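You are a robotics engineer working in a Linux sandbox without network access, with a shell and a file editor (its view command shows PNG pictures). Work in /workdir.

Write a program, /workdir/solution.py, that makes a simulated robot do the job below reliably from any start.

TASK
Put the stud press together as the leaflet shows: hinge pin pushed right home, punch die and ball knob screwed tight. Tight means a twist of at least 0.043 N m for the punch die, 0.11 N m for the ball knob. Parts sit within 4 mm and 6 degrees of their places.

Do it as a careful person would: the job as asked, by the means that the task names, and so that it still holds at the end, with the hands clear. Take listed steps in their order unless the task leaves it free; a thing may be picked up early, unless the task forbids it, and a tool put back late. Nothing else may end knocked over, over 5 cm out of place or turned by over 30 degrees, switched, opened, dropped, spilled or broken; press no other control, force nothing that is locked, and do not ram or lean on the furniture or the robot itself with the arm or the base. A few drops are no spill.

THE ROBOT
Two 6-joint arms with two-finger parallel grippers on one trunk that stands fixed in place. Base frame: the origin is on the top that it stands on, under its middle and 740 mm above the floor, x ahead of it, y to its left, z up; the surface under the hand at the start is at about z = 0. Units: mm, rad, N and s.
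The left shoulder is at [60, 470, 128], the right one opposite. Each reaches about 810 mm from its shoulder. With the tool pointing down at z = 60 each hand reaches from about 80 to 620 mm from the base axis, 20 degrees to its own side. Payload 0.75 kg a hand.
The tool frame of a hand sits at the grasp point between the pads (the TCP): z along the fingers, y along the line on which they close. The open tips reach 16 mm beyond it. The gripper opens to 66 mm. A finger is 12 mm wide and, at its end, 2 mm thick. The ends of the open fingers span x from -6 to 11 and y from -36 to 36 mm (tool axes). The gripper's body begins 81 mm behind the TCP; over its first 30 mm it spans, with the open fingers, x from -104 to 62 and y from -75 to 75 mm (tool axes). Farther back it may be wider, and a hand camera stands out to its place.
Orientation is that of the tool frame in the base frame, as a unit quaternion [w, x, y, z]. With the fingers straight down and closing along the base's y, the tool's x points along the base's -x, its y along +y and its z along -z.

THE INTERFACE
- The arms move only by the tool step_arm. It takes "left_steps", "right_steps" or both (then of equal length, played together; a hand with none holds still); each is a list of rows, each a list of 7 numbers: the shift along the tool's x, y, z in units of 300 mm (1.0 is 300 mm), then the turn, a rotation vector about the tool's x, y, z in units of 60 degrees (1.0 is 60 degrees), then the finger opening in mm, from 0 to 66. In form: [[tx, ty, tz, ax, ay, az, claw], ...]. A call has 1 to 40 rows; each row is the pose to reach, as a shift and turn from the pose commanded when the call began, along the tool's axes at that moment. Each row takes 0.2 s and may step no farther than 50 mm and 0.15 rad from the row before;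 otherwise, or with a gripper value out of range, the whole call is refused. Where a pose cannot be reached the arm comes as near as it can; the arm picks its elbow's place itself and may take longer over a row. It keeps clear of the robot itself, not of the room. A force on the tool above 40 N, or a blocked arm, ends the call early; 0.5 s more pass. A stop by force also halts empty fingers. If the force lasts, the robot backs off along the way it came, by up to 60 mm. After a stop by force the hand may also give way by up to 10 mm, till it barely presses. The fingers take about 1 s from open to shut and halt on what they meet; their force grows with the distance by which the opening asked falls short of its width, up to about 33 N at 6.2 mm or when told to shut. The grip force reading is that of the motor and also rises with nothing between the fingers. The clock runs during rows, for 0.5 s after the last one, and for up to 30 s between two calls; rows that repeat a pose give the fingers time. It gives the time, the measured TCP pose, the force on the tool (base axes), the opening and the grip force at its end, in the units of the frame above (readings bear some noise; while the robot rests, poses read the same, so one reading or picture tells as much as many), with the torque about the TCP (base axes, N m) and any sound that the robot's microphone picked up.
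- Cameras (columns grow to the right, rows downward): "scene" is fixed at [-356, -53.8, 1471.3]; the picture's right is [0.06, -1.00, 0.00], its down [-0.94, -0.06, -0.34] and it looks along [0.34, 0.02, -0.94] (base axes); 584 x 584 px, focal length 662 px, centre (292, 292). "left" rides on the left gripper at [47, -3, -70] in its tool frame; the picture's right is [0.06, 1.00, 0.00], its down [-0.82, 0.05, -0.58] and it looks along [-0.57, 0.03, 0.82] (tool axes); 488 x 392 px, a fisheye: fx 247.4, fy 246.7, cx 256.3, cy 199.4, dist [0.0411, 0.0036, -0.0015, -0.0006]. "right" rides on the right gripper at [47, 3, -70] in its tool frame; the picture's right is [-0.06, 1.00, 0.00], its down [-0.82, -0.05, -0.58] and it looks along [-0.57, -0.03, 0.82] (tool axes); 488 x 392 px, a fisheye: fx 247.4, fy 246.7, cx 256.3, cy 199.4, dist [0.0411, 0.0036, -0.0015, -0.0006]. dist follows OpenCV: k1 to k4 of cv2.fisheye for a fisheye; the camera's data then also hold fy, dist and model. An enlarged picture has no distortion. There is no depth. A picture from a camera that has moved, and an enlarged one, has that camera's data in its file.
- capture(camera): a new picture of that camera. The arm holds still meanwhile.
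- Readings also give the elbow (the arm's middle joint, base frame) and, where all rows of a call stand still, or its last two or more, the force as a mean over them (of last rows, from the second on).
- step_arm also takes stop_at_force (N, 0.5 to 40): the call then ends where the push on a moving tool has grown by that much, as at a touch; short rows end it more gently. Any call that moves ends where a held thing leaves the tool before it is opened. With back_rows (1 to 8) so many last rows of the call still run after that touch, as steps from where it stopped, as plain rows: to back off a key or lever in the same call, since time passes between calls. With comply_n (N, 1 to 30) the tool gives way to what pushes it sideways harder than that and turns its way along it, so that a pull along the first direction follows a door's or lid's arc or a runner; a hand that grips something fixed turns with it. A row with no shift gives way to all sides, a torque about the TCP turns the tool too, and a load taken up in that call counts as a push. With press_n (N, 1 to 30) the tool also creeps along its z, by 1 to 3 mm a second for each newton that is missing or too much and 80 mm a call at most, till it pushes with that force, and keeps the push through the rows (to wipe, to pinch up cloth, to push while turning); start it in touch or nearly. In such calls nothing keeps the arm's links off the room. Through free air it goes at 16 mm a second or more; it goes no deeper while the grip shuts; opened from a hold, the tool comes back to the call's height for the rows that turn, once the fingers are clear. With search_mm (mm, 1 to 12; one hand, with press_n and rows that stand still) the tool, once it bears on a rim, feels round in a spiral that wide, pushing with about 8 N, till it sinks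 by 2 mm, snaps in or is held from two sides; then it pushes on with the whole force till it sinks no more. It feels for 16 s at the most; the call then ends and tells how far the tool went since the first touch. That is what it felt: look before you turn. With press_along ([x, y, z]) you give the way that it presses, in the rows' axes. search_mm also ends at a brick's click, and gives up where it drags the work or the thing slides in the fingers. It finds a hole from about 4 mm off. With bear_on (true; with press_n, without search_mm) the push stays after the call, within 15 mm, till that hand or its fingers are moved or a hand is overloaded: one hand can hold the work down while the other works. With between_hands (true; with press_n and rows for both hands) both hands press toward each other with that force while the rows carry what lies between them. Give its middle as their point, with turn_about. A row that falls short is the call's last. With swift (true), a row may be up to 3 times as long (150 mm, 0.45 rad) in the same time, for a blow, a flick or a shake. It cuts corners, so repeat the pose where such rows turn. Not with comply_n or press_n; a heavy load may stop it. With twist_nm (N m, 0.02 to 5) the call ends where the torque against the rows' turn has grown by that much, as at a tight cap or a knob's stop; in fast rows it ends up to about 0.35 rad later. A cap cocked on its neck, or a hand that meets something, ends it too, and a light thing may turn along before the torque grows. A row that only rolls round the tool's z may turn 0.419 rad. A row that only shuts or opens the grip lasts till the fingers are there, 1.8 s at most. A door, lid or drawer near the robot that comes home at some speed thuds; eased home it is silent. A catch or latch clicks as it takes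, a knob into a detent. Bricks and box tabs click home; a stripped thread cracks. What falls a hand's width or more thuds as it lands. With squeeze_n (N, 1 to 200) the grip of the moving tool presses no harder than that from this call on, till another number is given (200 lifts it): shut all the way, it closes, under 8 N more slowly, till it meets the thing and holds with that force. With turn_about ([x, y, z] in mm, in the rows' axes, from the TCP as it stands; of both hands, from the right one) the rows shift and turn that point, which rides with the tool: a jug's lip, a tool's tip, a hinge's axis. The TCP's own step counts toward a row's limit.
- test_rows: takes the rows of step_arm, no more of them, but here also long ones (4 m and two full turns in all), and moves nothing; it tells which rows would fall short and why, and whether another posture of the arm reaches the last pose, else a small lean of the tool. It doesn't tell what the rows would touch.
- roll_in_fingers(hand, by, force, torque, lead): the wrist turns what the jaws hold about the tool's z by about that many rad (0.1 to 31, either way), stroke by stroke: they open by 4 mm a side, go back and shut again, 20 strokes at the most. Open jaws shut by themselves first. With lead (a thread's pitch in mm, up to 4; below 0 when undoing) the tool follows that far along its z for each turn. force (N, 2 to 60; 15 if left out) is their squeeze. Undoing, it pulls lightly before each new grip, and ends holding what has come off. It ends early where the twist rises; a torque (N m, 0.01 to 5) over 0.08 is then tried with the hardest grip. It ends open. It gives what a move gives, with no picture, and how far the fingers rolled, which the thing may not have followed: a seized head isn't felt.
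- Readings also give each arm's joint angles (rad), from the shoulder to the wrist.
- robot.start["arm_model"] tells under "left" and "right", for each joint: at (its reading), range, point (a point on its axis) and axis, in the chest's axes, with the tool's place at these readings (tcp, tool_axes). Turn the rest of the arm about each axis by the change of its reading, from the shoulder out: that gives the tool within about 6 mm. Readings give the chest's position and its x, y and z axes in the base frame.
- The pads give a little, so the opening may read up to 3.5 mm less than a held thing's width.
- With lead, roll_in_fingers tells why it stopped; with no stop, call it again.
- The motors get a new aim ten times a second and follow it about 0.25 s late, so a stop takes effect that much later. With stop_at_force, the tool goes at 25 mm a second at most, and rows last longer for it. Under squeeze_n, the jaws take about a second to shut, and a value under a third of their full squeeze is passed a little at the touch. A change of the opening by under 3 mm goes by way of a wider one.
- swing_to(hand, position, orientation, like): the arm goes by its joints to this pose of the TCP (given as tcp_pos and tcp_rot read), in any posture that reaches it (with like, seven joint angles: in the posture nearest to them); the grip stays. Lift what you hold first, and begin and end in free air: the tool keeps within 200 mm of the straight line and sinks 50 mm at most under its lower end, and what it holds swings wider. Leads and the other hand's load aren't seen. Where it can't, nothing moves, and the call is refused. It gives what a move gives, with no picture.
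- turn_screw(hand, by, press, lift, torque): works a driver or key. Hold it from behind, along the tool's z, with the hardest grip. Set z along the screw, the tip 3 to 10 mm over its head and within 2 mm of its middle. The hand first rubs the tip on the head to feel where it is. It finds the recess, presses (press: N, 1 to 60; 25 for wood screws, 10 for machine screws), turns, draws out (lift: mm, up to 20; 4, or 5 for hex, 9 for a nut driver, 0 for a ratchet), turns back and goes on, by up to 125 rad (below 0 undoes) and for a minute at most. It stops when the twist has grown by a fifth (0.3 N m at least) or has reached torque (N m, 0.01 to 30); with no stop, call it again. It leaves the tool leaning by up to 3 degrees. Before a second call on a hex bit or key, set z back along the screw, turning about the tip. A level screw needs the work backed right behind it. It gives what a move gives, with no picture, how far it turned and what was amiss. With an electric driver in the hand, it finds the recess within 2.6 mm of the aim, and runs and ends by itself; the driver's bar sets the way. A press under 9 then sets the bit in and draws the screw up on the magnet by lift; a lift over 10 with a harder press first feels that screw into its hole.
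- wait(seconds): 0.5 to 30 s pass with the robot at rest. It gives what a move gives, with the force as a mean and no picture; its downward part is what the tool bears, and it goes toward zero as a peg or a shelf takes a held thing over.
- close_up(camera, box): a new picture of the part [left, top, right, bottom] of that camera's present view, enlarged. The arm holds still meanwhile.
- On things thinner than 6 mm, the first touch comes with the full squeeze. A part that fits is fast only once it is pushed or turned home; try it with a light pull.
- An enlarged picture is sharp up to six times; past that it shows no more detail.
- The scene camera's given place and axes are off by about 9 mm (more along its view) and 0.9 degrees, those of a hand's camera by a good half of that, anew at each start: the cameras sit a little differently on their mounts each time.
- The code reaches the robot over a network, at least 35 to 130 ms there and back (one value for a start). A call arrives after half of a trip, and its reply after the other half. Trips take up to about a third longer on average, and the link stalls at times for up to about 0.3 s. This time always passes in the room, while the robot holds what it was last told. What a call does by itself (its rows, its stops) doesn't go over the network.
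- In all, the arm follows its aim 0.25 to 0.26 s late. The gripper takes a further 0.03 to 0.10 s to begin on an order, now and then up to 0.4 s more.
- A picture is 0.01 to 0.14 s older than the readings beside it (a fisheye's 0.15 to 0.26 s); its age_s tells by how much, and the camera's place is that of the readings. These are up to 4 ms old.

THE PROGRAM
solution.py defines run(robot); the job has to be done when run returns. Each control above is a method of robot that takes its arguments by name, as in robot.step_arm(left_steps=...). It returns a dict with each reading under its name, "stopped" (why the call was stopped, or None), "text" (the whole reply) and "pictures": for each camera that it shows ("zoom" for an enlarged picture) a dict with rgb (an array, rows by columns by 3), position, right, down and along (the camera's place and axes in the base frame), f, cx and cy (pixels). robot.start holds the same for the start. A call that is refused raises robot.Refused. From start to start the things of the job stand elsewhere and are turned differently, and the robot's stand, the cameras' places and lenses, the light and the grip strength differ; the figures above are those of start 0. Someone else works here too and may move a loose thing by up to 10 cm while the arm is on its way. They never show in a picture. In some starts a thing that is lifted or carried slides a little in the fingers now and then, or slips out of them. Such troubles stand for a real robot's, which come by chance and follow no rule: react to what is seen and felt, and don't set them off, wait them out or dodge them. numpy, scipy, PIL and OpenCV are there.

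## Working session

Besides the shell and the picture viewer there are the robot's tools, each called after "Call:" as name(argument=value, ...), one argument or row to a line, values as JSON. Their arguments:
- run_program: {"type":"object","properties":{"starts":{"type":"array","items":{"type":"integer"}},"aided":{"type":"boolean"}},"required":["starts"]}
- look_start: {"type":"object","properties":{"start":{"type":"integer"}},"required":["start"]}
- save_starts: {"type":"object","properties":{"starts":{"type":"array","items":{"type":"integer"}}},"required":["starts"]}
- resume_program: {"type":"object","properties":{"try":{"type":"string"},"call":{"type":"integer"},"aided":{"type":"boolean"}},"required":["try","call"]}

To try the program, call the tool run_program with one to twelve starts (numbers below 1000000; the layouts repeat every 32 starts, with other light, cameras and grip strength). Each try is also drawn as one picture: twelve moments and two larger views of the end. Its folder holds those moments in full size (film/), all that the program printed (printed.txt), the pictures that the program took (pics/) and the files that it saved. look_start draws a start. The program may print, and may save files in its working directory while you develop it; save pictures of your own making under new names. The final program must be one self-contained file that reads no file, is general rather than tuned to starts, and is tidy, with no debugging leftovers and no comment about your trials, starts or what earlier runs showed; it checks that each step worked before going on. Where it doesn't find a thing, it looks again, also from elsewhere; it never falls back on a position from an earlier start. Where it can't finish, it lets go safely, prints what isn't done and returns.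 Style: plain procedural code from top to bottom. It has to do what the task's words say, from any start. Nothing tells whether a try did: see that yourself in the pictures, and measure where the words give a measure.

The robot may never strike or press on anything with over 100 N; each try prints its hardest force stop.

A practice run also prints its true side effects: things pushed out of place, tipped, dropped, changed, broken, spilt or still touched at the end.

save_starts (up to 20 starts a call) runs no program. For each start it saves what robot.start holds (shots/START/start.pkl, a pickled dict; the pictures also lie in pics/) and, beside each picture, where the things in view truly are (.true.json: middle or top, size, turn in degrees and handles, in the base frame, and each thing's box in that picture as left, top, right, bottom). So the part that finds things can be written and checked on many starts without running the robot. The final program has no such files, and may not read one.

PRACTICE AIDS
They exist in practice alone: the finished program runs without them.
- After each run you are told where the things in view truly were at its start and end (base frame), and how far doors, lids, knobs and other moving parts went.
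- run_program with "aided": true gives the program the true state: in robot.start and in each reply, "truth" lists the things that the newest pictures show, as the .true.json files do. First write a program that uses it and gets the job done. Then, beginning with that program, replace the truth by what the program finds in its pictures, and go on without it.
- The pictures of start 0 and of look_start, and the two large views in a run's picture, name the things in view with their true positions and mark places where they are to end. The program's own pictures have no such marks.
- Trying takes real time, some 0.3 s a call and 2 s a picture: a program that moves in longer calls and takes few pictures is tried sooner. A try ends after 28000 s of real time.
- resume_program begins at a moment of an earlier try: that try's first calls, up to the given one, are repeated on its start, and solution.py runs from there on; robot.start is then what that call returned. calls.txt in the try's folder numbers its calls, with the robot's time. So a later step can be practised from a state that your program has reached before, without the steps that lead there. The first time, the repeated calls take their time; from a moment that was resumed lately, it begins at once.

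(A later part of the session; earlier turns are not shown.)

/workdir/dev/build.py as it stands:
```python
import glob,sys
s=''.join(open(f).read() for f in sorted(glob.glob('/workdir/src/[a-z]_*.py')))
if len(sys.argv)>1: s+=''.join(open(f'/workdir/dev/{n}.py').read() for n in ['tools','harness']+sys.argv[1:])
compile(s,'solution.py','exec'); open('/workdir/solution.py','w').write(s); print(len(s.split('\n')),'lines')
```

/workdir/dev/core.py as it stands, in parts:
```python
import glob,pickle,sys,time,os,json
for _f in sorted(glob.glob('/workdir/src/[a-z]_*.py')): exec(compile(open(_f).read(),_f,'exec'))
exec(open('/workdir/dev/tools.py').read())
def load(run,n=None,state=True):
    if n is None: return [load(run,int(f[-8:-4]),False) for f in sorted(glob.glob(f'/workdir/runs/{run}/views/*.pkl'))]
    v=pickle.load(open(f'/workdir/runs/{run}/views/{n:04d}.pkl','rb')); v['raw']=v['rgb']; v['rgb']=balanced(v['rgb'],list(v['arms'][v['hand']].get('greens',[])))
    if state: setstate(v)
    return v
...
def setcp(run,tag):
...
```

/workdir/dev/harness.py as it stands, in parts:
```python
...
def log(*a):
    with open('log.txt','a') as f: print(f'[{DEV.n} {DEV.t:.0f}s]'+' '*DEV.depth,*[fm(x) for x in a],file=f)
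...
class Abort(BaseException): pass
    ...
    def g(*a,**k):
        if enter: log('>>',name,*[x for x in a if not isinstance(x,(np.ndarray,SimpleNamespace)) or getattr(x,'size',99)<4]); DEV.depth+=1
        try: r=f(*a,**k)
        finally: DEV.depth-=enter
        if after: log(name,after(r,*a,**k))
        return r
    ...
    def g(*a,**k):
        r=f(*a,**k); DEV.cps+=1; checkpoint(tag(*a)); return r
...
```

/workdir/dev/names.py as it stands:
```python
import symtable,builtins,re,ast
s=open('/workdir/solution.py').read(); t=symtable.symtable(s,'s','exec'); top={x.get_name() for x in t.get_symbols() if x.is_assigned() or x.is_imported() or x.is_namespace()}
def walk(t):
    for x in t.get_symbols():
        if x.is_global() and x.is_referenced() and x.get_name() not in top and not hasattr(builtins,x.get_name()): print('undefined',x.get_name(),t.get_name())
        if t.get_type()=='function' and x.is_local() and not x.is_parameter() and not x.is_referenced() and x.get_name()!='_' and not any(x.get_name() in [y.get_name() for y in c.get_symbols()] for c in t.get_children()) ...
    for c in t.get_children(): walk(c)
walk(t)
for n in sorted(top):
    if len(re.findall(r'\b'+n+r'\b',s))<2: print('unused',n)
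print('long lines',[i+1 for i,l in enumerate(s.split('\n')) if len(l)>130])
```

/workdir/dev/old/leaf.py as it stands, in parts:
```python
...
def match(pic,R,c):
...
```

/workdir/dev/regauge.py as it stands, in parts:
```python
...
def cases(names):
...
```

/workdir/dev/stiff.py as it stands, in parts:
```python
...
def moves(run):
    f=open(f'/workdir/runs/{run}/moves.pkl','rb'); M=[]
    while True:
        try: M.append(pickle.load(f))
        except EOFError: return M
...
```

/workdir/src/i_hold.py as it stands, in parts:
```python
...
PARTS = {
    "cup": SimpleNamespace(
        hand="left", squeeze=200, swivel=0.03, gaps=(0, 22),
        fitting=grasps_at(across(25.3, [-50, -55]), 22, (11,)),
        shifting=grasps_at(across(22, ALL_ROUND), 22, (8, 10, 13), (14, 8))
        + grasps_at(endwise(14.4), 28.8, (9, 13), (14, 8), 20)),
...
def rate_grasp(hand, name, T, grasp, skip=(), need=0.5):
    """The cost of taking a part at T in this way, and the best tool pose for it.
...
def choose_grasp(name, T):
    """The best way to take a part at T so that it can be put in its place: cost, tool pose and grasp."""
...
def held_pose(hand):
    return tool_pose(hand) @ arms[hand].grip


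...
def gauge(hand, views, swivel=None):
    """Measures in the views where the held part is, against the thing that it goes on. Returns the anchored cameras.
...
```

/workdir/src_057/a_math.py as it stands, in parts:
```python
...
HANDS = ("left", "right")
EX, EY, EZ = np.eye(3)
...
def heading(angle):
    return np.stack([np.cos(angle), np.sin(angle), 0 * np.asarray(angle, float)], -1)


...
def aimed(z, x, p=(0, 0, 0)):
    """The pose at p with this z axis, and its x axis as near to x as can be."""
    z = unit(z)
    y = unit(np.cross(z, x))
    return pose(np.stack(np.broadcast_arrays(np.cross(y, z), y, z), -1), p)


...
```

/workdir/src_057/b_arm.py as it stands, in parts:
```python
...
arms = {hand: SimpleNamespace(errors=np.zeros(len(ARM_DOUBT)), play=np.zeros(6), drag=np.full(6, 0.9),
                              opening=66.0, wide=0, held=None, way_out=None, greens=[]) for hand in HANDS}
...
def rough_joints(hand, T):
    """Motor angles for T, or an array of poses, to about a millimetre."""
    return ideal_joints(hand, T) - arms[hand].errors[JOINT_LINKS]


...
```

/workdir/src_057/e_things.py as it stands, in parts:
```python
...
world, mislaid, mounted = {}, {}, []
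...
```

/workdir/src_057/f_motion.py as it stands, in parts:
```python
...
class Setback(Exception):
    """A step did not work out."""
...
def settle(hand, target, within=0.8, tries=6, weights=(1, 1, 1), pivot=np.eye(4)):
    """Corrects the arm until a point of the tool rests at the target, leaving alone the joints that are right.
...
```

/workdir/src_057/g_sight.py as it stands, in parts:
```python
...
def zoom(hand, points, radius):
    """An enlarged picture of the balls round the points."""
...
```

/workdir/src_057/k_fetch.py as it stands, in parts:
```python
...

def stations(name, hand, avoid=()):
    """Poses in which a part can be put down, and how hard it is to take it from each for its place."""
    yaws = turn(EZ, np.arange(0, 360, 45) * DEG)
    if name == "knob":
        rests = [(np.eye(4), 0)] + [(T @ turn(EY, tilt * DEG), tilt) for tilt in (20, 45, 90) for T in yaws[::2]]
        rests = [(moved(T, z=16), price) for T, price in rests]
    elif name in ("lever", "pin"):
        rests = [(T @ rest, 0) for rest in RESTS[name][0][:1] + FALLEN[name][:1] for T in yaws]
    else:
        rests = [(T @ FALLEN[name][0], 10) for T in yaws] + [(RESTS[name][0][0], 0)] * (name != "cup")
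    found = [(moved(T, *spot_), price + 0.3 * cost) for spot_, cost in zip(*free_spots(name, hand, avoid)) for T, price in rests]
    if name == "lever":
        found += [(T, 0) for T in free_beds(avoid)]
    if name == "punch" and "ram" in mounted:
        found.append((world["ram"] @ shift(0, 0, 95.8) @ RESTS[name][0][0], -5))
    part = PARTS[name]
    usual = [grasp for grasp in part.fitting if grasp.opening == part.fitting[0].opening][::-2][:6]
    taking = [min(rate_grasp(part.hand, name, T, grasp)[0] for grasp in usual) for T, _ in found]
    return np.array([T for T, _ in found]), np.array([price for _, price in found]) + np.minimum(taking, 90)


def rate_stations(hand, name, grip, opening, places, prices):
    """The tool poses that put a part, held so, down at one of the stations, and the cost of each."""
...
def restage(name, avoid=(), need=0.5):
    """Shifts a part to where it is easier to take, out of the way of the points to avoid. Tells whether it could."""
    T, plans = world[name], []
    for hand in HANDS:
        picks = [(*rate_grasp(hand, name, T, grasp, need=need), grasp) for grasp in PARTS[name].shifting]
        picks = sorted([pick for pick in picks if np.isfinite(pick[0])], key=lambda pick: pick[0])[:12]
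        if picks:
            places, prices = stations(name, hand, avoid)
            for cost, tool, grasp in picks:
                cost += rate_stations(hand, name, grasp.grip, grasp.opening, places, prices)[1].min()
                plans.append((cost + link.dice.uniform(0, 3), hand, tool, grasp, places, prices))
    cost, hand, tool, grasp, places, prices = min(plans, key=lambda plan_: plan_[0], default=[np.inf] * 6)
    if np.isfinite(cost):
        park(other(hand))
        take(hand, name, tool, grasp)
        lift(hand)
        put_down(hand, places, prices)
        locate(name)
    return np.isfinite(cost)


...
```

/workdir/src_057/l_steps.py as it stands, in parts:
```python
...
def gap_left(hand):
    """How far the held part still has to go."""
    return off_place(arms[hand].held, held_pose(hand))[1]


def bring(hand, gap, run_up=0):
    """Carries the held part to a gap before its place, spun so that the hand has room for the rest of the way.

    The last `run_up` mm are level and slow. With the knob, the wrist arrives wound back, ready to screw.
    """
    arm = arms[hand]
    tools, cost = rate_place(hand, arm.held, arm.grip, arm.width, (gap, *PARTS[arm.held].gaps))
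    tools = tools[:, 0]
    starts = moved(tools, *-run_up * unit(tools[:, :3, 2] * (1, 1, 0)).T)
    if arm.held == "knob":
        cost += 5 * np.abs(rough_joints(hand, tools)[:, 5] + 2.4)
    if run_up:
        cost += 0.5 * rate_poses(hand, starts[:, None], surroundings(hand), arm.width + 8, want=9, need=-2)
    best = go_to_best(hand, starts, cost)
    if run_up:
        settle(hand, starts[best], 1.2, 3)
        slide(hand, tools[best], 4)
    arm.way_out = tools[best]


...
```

View /tmp/m.png

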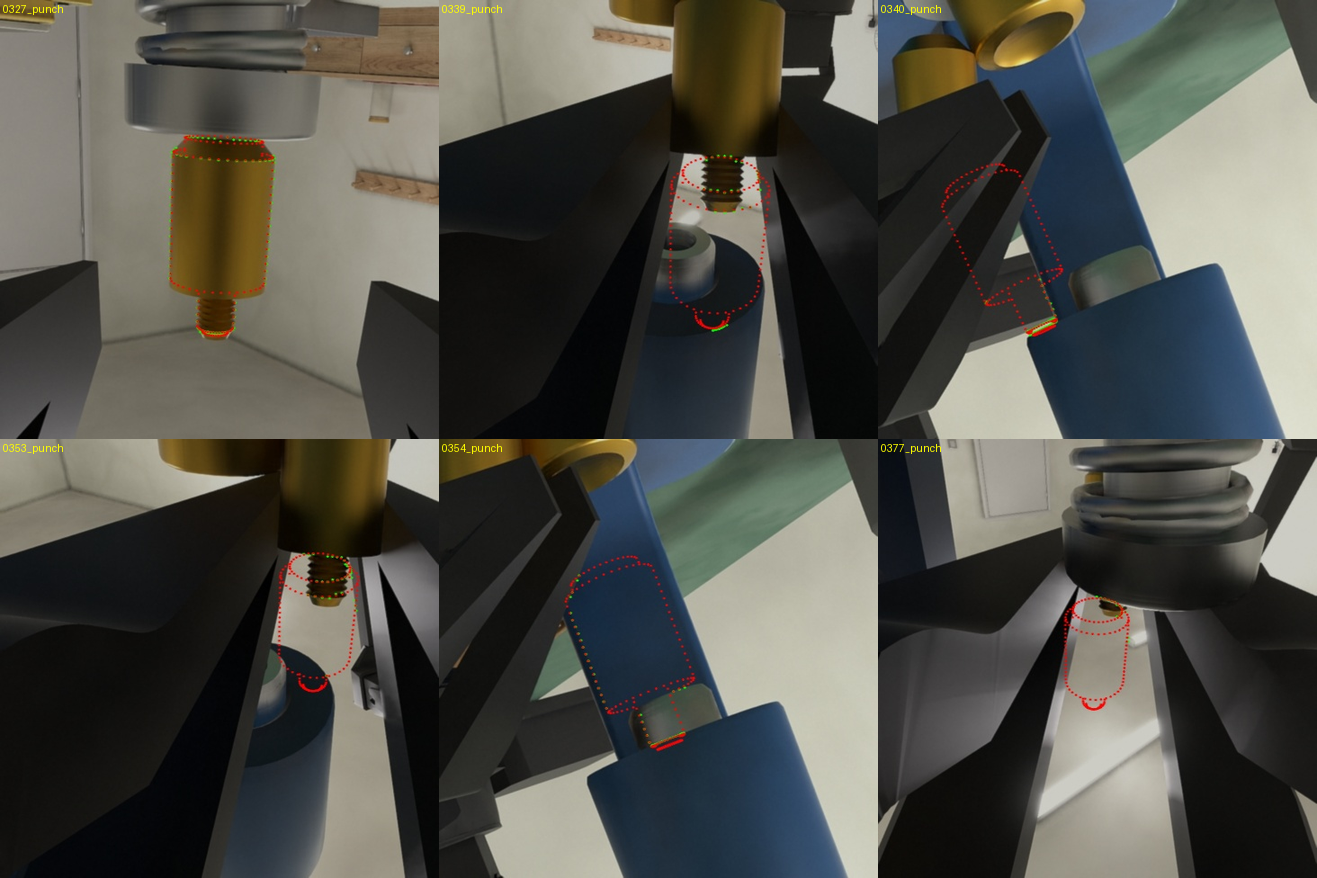

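```bash
cd /workdir && cat > /tmp/gp.py <<'E'
import glob,re,pickle,numpy as np,collections
out=collections.defaultdict(list)
for d in sorted(glob.glob('/workdir/runs/05[0-7]_*')):
    try: L=open(d+'/log.txt').read().split('\n')
    except: continue
    M={}
    f=open(d+'/moves.pkl','rb')
    while 1:
        try: n,k,kw,r=pickle.load(f)
        except EOFError: break
        M[n]=(kw,r)
    cur=None
    for l in L:
        m=re.search(r'>> take (\w+) (\w+)',l)
        if m: cur=m.groups()
        m=re.match(r'\[(\d+) \d+s\] +take \[([\d.]+)',l)
        if m and cur:
            n0,w=int(m.group(1)),float(m.group(2)); h=cur[0]; seq=[]
            for n in sorted(M):
                if n<=n0: continue
                kw,r=M[n]
                if h+'_steps' in kw and kw[h+'_steps'][-1][6]>0: break
                seq.append((n,r[h+'_finger_gap']-w))
                if seq[-1][1]<-5: seq.pop(); break
            if seq:
                i=np.argmin([s[1] for s in seq]); first=[s[0] for s in seq if s[1]<-1.2]
                out[cur[1]].append((round(seq[i][1],1),d[-12:].strip('s/'),n0,first[0] if first else '',seq[-1][0]))
for k,v in out.items():
    v.sort(key=lambda x:x[0]); print(k,len(v),[x for x in v if x[0]<-0.9][:14])
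E
python3 /tmp/gp.py; awk '$1=="[838"||$1=="[839"||$1=="[840"||$1=="[841"||$1=="[842"||$1=="[843"||$1=="[844"||$1=="[845"||$1=="[846"||$1=="[847"||$1=="[848"||$1=="[849"||$1=="[850"||$1=="[851"||$1=="[852"||$1=="[853"||$1=="[855"||$1=="[856"' runs/057_start247/log.txt | cut -c1-200; grep -n "^\[8[0-3][0-9] " runs/057_start247/log.txt | grep -v " fit " | cut -c1-180 | tail -22
```

```text
pin 130 []
cup 89 []
spring 91 [(-1.1, '053_start20', 446, '', 459)]
ram 91 [(-1.1, '050_start38', 167, '', 207)]
punch 173 [(-2.8, '053_start21', 261, 320, 362), (-2.7, '051_start74', 246, 312, 329), (-2.7, '057_start46', 333, 334, 456), (-2.5, '050_start36', 228, 292, 327), (-2.0, '054_start143', 275, 341, 350), (-2.0, '056_start247', 263, 350, 365)]
lever 116 [(-1.0, '057_start247', 385, '', 688)]
knob 109 [(-3.2, '053_start27', 476, 478, 496), (-2.6, '053_start18', 807, 812, 833), (-2.3, '050_start0', 503, 521, 522), (-2.3, '054_start43', 505, 528, 529), (-2.3, '054_start48', 446, 465, 466), (-2.1, '052_start96', 706, 730, 731), (-1.9, '056_start243', 413, 418, 440), (-1.6, '056_start224', 782, 787, 802), (-1.6, '056_start30', 582, 587, 613), (-1.1, '050_start38', 636, '', 642), (-1.1, '050_start38', 659, '', 681), (-1.1, '053_start26', 562, '', 591), (-1.1, '057_start270', 534, '', 561), (-1.0, '053_start18', 782, '', 791)]
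[838 1473s]        fit frame [836] 0.73 moved [-0.2, 0.8, 0.4, 0.1, -0.1, 0.2]
[838 1473s]        fit frame [838] 0.65 moved [0.6, -1.6, 1.8, 0.0, 0.0, 0.1]
[838 1473s]   anchors_for ['pin', [0.15, 0.15], '']
[838 1473s]        fit pin [836, 838] 0.52 moved [0.1, -0.0, -1.4, -0.0, 0.6, -2.1]
[838 1473s]        fit pin [836, 838] 0.53 moved [-1.8, -1.6, -1.4, -0.3, 0.3, -2.1]
[838 1473s]        fit pin [836, 838] 0.38 moved [-1.4, -4.9, -2.3, 0.5, -0.1, 0.9]
[838 1473s]   inspect ['pin', True, [[183.6, 10.1, 196.6], 'z', [0.79, 0.61, -0.01], 'aside 1.4 gap 0.1 tilt 2.1', 'TRUE [184.0, 8.0, 199.0] in frame [-53.2, 4.8, 199.0] yaw 130.0 tilt 90']]
[838 1473s] CHECKPOINT pin call 838 real 3324 cpu 171
[838 1473s] >> locate knob
[843 1486s]       fit knob [841, 843] 0.97 moved [0.5, -1.3, -0.3, 0.0, 0.0, -0.1]
[843 1486s]  find_hole None
[843 1486s]  find_hole None
[843 1486s]  look_closely ['knob', True, [[-8.2, -176.0, 14.7], 'z', [0.0, -0.0, 1.0], '', 'TRUE [-9.0, -176.0, 16.0] in frame [-36.3, -261.3, 16.0] yaw 129.0 tilt 0']]
[843 1486s] >> fit_knob
[843 1486s]  choose_grasp ['knob', 7.13, [0.0, 50, 'tool z', [-0.0, 0.0, -1.0]]]
[843 1486s]  >> take right knob
[845 1492s]        fit knob [845] 1.0 moved [0.7, 0.7, 0.1, -0.0, 0.0, 0.0]
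[848 1496s]      > step_arm {} stopped in row 3 (right hand): the force on the tool passed its limit at 40 N (the readings are from after the stop); the commanded pose is now the measured one []
[850 1499s]      > step_arm {} stopped in row 3 (right hand): the force on the tool passed its limit at 40 N (the readings are from after the stop); the commanded pose is now the measured one []
[851 1500s]  take [31.6, 21.3]
[855 1516s]       fit knob [855] 0.96 moved [-0.3, -0.8, -0.8, 0.1, 0.0, -0.0]
[855 1516s]  find_hole [0.17, 0.93, 0.34]
[855 1516s]  show_hole 1.29
[855 1516s]  >> bring right 40
595:[808 1395s]   hover pin aside 1.3 gap 43.3 tilt 0.1 lag [-0.5 -0.3  0.9] fingers 14.6
596:[810 1397s]   hover pin aside 2.2 gap 42.3 tilt 0.5 lag [-0.5  0.5 -0. ] fingers 14.6
597:[811 1399s]   probe [True, 'pin aside 1.4 gap 30.2 tilt 0.5 lag [ 0.3 -0.6  0.8] fingers 14.6']
598:[811 1399s]  thread_in pin aside 1.4 gap 30.2 tilt 0.5 lag [ 0.3 -0.6  0.8] fingers 14.6
599:[812 1406s]  work_pin_in pin aside 3.3 gap 19.0 tilt 1.6 lag [-3.4 -7.  -1.1] fingers 14.8
600:[813 1414s]  work_pin_in pin aside 3.5 gap 6.0 tilt 1.7 lag [-3.8 -5.1 -1.3] fingers 14.8
601:[814 1420s]  work_pin_in pin aside 2.3 gap -0.1 tilt 1.0 lag [ -4.9 -11.9  -0.9] fingers 14.8
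602:[814 1420s]  >> let_go left
603:[817 1424s]  >> let_go right
604:[820 1429s]  >> locate lever
607:[825 1443s]   anchors_for ['lever', [0.15, 0.15], '']
609:[825 1443s]   inspect ['lever', True, [[237.4, -68.2, 227.9], 'z', [-0.79, -0.62, -0.0], 'aside 1.5 gap 1.8 tilt 1.9', 'TRUE [237.0, -71.0, 229.0] in frame [41.4, -5.4, 229.0] 
610:[825 1443s] CHECKPOINT lever call 825 real 3287 cpu 168
611:[825 1443s] >> locate pin
614:[830 1456s]  anchors_for ['pin', [0.15, 0.15], '']
618:[830 1456s]  inspect ['pin', True, [[183.1, 10.7, 198.3], 'z', [0.76, 0.65, 0.02], 'aside 0.9 gap -0.0 tilt 1.4', 'TRUE [184.0, 8.0, 199.0] in frame [-53.2, 4.8, 199.0] yaw 130
619:[830 1456s] >> fit_pin
620:[834 1465s]  >> locate pin
623:[838 1473s]   anchors_for ['pin', [0.15, 0.15], '']
627:[838 1473s]   inspect ['pin', True, [[183.6, 10.1, 196.6], 'z', [0.79, 0.61, -0.01], 'aside 1.4 gap 0.1 tilt 2.1', 'TRUE [184.0, 8.0, 199.0] in frame [-53.2, 4.8, 199.0] yaw 13
628:[838 1473s] CHECKPOINT pin call 838 real 3324 cpu 171
629:[838 1473s] >> locate knob
```

```bash
cd /workdir && awk '/SETBACK the pin does not go in/{p=1} p' runs/057_start247/log.txt | grep -v " fit " | cut -c1-220 | head -40; cat > /tmp/tr.py <<'E'
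exec(open('/workdir/dev/core.py').read())
run='057_start247'; last=None
for f in sorted(glob.glob(f'/workdir/runs/{run}/views/*.pkl')):
    v=pickle.load(open(f,'rb')); t=v['truth'].get('lever tray')
    if t and t['centre']!=last: print(v['n'],t['centre'],t['yaw']); last=t['centre']
f=open(f'/workdir/runs/{run}/moves.pkl','rb')
while 1:
    try: n,k,kw,r=pickle.load(f)
    except EOFError: break
    if 676<=n<=722 and 'right_steps' in kw: print(n,len(kw['right_steps']),r['right_tcp_pos'],r['right_finger_gap'],r['right_contact_force'])
E
python3 /tmp/tr.py
cat > /tmp/sg.py <<'E'
exec(open('/workdir/dev/regauge.py').read().split("if __name__")[0])
seen=set(); E=[]
for run,name,ns in cases(['punch']):
    if len(ns)<2 or run in seen or int(run[:3])<53: continue
    seen.add(run)
    setcp(run,'frame'); V=[load(run,n) for n in ns]
    mounted[:]=['cup','spring','ram']
    g0=gap_left('left'); a=arms['left']; gr=a.grip,a.sure_grip
    try: gauge('left',V[:1]); g1=gap_left('left')
    except Setback: g1=99
    t=V[-1]['truth']; z=t['punch']['centre'][2]
    print(run,round(g0,1),round(g1,1),'true gap',85-z,flush=True)
E
timeout 170 python3 /tmp/sg.py
```

```text
[675 1186s]   !!! SETBACK the pin does not go in whole>fit_lever>thread_in>_sb
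[675 1186s] >> clear_hands
[677 1190s]  >> put_down left
[680 1203s]   >> let_go left
[684 1210s]  >> put_down right
[687 1220s]   >> let_go right
[693 1229s] search_frame [False, '', '', '']
[695 1232s] search_frame [True, 0.81, [182.3, 3.1], -50.01]
[695 1232s] >> locate lever
[700 1241s]  look_closely ['lever', True, [[192.2, -220.3, 24.1], 'z', [0.0, 0.0, 1.0], '', 'TRUE [192.0, -224.0, 23.0] in frame [129.7, -138.2, 23.0] yaw -113.0 tilt 90']]
[700 1241s] >> fit_lever
[700 1241s]  >> locate pin
[705 1250s]   look_closely ['pin', True, [[391.9, 395.8, 7.0], 'z', [-0.99, 0.02, 0.12], '', 'TRUE [398.0, 393.0, 7.0] in frame [-210.5, 416.2, 7.0] yaw -85.0 tilt 84']]
[705 1250s]  choose_grasp ['pin', 33.15, [17.5, 28.7, 'tool z', [-0.1, 0.1, -1.0]]]
[705 1250s]  choose_grasp ['lever', 1.61, [0.0, 36, 'tool z', [-0.0, -0.0, -1.0]]]
[706 1255s]  >> take right lever
[717 1267s]  take [18.6, 21.9]
[718 1269s]  >> slot_lever right
[718 1269s]   >> bring right 50
[726 1289s]   anchors_for ['lever', [0.15, 0.15], '']
[726 1289s]   gauge lever aside 2.7 gap 27.5 tilt 2.4 lag [-0.5  0.7  1.7] fingers 18.6
[733 1298s]   roll ['right', -0.13, 'q5', 0.18, 'T', 0.05, 'gap', 18.6, 21.7, 'tcp', [43.7, -6.0, 235.6]]
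[734 1300s]  slot_lever lever aside 2.8 gap 4.4 tilt 1.8 lag [-2.  -2.1 -3.1] fingers 18.4
[734 1300s]  >> take left pin
[744 1316s]  take [14.8, 21.3]
[747 1325s]  anchors_for ['lever', [0.15], '']
[747 1325s]  gauge lever aside 0.5 gap -0.0 tilt 2.7 lag [-3.  -1.8 -2.5] fingers 18.4
[750 1328s]  >> bring left 55
[752 1340s]  >> thread_in left 38.6 [9] [[[172.5, 2.3, 198.3], [238.4, 57.5, 198.3]], 20]
[753 1340s]   anchors_for ['pin', [0.15], '']
[753 1340s]   gauge pin aside 4.1 gap 54.0 tilt 4.8 lag [ 1.3 -3.   1.3] fingers 14.6
[758 1346s]   hover pin aside 1.1 gap 42.9 tilt 0.2 lag [-0.5 -0.1 -0.8] fingers 14.6
[759 1346s]   anchors_for ['pin', [0.15], '']
[759 1346s]   gauge pin aside 3.7 gap 45.7 tilt 2.1 lag [-0.5 -0.1 -0.8] fingers 14.6
[764 1351s]   hover pin aside 1.3 gap 42.7 tilt 0.4 lag [ 1.2 -0.2 -0.2] fingers 14.6
[765 1351s]   anchors_for ['pin', [0.15], '']
[765 1351s]   gauge pin aside 3.3 gap 43.6 tilt 2.0 lag [ 1.2 -0.2 -0.2] fingers 14.6
[770 1357s]   hover pin aside 1.1 gap 44.1 tilt 0.1 lag [ 0.1 -1.5 -1.1] fingers 14.6
[771 1359s]   probe [False, 'pin aside 1.9 gap 38.6 tilt 0.8 lag [-1.3 -9.  -0.2] fingers 14.6']
[773 1361s]   anchors_for ['pin', [0.15], '']
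0 [178.0, -221.0, 9.0] -92.0
693 [159.0, -218.0, 9.0] -89.0
855 [158.0, -215.0, 9.0] -90.0
677 11 [228.8, -63.0, 268.0] 18.0 [0.5, -6.4, -2.7]
685 27 [182.9, -213.4, 69.7] 17.8 [-1.6, -3.2, -1.3]
686 4 [179.4, -214.6, 51.8] 17.8 [-0.4, 0.7, 1.4]
687 5 [179.4, -214.5, 41.4] 17.6 [-0.7, 0.8, 2.0]
688 2 [179.3, -214.5, 41.3] 17.6 [-1.5, -1.1, -1.7]
689 3 [179.2, -214.9, 41.4] 35.6 [-0.8, -0.7, -2.4]
690 5 [178.0, -214.7, 81.8] 35.6 [1.0, 0.2, -4.4]
691 10 [271.6, -371.0, 304.7] 35.6 [-1.4, 1.5, -3.9]
697 8 [229.5, -257.8, 189.8] 65.6 [1.4, 0.0, 2.0]
699 12 [112.9, -182.1, 172.9] 65.6 [1.6, -6.4, -1.8]
701 9 [271.0, -368.7, 302.1] 65.6 [-1.3, 1.0, -3.5]
707 10 [193.4, -204.3, 72.3] 35.6 [0.3, 0.8, 3.0]
708 2 [196.3, -205.6, 72.4] 35.6 [-0.5, 0.4, 1.4]
709 2 [197.7, -207.3, 72.4] 35.6 [-1.5, -1.0, 1.1]
711 4 [197.5, -206.2, 39.0] 35.6 [0.0, 1.1, 3.4]
712 2 [195.7, -205.9, 37.8] 35.6 [-1.3, 0.5, 0.9]
713 2 [196.4, -206.4, 30.7] 35.6 [0.9, 0.6, 2.8]
714 2 [194.1, -204.7, 29.5] 35.6 [0.6, -0.1, 2.3]
715 2 [195.9, -205.3, 29.2] 35.6 [0.5, -0.7, 2.5]
716 2 [195.9, -205.4, 29.1] 35.6 [1.0, -2.4, 1.7]
717 2 [196.0, -205.5, 29.0] 18.6 [1.3, -0.5, 2.1]
718 7 [195.5, -206.3, 59.5] 18.6 [-0.2, 0.7, -8.0]
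719 25 [230.7, -64.0, 266.7] 18.6 [0.8, 6.9, -5.0]
720 3 [226.9, -58.9, 250.2] 18.6 [1.2, 1.1, 1.1]
721 2 [226.5, -59.5, 248.2] 18.6 [-0.2, 2.9, -0.1]
722 2 [226.8, -60.4, 249.5] 18.6 [0.0, 1.2, 1.1]
053_start17 14.9 14.9 true gap 14.0
053_start18 10.2 9.8 true gap 21.0
053_start19 14.5 14.5 true gap 12.0
053_start21 15.7 16.2 true gap 14.0
053_start22 11.3 14.2 true gap 13.0
053_start23 19.4 19.1 true gap 19.0
053_start24 14.4 12.7 true gap 12.0
053_start25 15.9 15.1 true gap 15.0
053_start26 15.8 16.0 true gap 14.0
053_start27 17.1 19.1 true gap 18.0
054_start130 15.0 16.2 true gap 15.0
054_start140 14.6 16.4 true gap 15.0
054_start143 16.7 16.9 true gap 16.0
054_start37 15.3 17.9 true gap 16.0
054_start43 15.0 15.2 true gap 15.0
054_start45 15.4 14.7 true gap 14.0
054_start46 16.0 16.8 true gap 16.0
054_start48 14.4 21.1 true gap 20.0
054_start49 14.7 16.4 true gap 15.0
054_start50 12.4 14.7 true gap 14.0
054_start52 13.7 14.9 true gap 14.0
054_start58 14.2 14.8 true gap 14.0
056_start224 13.0 14.5 true gap 13.0
056_start225 16.0 18.2 true gap 17.0
056_start227 15.2 15.3 true gap 14.0
056_start230 15.2 17.2 true gap 16.0
056_start234 15.2 15.8 true gap 15.0
056_start243 16.5 18.6 true gap 17.0
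056_start245 16.3 17.0 true gap 17.0
056_start246 14.3 16.0 true gap 15.0
056_start247 15.6 8.1 true gap 15.0
056_start248 15.9 16.5 true gap 14.0
056_start249 15.5 15.8 true gap 14.0
056_start30 12.4 15.7 true gap 12.0
057_start224 14.6 17.3 true gap 16.0
057_start230 13.3 13.2 true gap 13.0
057_start247 14.1 15.7 true gap 15.0
057_start263 14.2 15.7 true gap 14.0
057_start270 13.8 10.7 true gap 10.0
057_start277 16.9 16.6 true gap 15.0
057_start282 15.1 16.0 true gap 15.0
057_start285 14.6 16.2 true gap 15.0
057_start286 16.4 16.5 true gap 14.0
057_start287 15.4 17.4 true gap 15.0
057_start289 14.2 14.0 true gap 13.0
057_start46 14.5 26.5 true gap 26.0
```

```bash
cd /workdir && cat > /tmp/e3.py <<'E'
def sub(f,a,b):
    p='/workdir/src/'+f; s=open(p).read(); assert s.count(a)==1,(f,a,s.count(a)); open(p,'w').write(s.replace(a,b))
sub('k_fetch.py','''def stations(name, hand, avoid=()):
    """Poses in which a part can be put down, and how hard it is to take it from each for its place."""
''','''def stations(name, hand, avoid=(), perch=False):
    """Poses in which a part can be put down, and how hard it is to take it from each for its place.

    With `perch`, the punch may stand on the ram's head, where a level hand can get at it.
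    """
''')
sub('k_fetch.py','if name == "punch" and "ram" in mounted:','if perch and name == "punch" and "ram" in mounted:')
sub('k_fetch.py','places, prices = stations(name, hand, avoid)','places, prices = stations(name, hand, avoid, perch=True)')
sub('l_steps.py','''def bring(hand, gap, run_up=0):''','''def check_slide(hand, gap):
    """Makes sure that the held part, meant to hang at this gap, has not slid down between the fingers."""
    arm = arms[hand]
    grips = arm.grip, arm.sure_grip
    gauge(hand, [zoom(hand, held_pose(hand)[:3, 3] - 20 * EZ, 42)])
    if gap_left(hand) > gap + 7.5 or arm.gap < arm.width - 1.8:
        raise Setback(f"the {arm.held} has slid in the fingers")
    arm.grip, arm.sure_grip = grips


def bring(hand, gap, run_up=0):''')
sub('l_steps.py','''        settle(hand, starts[best], 1.2, 3)
''','''        settle(hand, starts[best], 1.2, 3)
        check_slide(hand, gap)
''')
E
python3 /tmp/e3.py; cat > /tmp/pd2.py <<'E'
exec(open('/workdir/dev/core.py').read())
for run,n in (('057_start46',339),('057_start263',None),('057_start285',None),('057_start247',None),('057_start289',None)):
    setcp(run,'ram')
    if n is None:
        import re
        n=int([re.search(r'fit punch \[(\d+), \d+\]',l).group(1) for l in open(f'/workdir/runs/{run}/log.txt').read().split('>> bring left 15 32')[1].split('\n') if 'fit punch' in l][0])
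    v=load(run,n); a=arms['left']
    if run.endswith('46'): gauge('left',[v])
    places,prices=stations('punch','left'); tools,cost=rate_stations('left','punch',a.grip,a.wide,places,prices)
    i=cost.argmin(); T=tools[i]@a.grip
    print(run,a.held,len(places),cost.min().round(1),'tool z',tools[i][:3,2].round(2),'punch',T[:3,3].round(),T[:3,2].round(2))
    world['punch']=T; a.held=None; a.q=rough_joints('left',aimed(-EZ,-heading(-0.5),(270,360,300)))
    best=[]
    for hand in HANDS:
        picks=sorted([p for p in [(*rate_grasp(hand,'punch',T,g),g) for g in PARTS['punch'].shifting] if np.isfinite(p[0])],key=lambda p:p[0])[:12]
        if picks:
            pl,pr=stations('punch',hand,(),True)
            best.append(min(c+rate_stations(hand,'punch',g.grip,g.opening,pl,pr)[1].min() for c,t,g in picks))
    print('   direct',choose_grasp('punch',T)[0],'restage',np.round(best,1))
E
timeout 200 python3 /tmp/pd2.py
```

```text
057_start46 punch 36 109.4 tool z [ 0.45  0.78 -0.43] punch [390. 395.  34.] [-0. -0. -1.]
   direct inf restage [1.4]
057_start263 punch 36 41.8 tool z [-0.17  0.   -0.98] punch [405. 395.   8.] [-1.  0.  0.]
   direct 22.725419883472792 restage [17.6]
057_start285 punch 36 42.1 tool z [-0.17  0.   -0.98] punch [405. 395.   8.] [-1.  0.  0.]
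   direct 22.83168494484635 restage [17.6]
057_start247 punch 36 43.3 tool z [-0.17  0.   -0.99] punch [405. 395.   8.] [-1.  0.  0.]
   direct 22.841743892353954 restage [17.]
057_start289 punch 36 48.0 tool z [ 0.12  0.12 -0.99] punch [-11. 174.   8.] [0.71 0.71 0.  ]
   direct 22.89933130036263 restage [16.8 99.8]
```

```bash
cd /workdir && python3 dev/build.py && python3 dev/names.py | grep -v "unused local"; awk 'length>130' solution.py | wc -l; grep -n "open(\|import \|DEV\|truth" solution.py; cp -r src src_058; cp solution.py final_058.py.txt
```

```text
2934 lines
long lines []
0
5:from contextlib import suppress
6:from types import SimpleNamespace
8:import cv2
9:import numpy as np
10:from scipy.spatial.transform import Rotation
```

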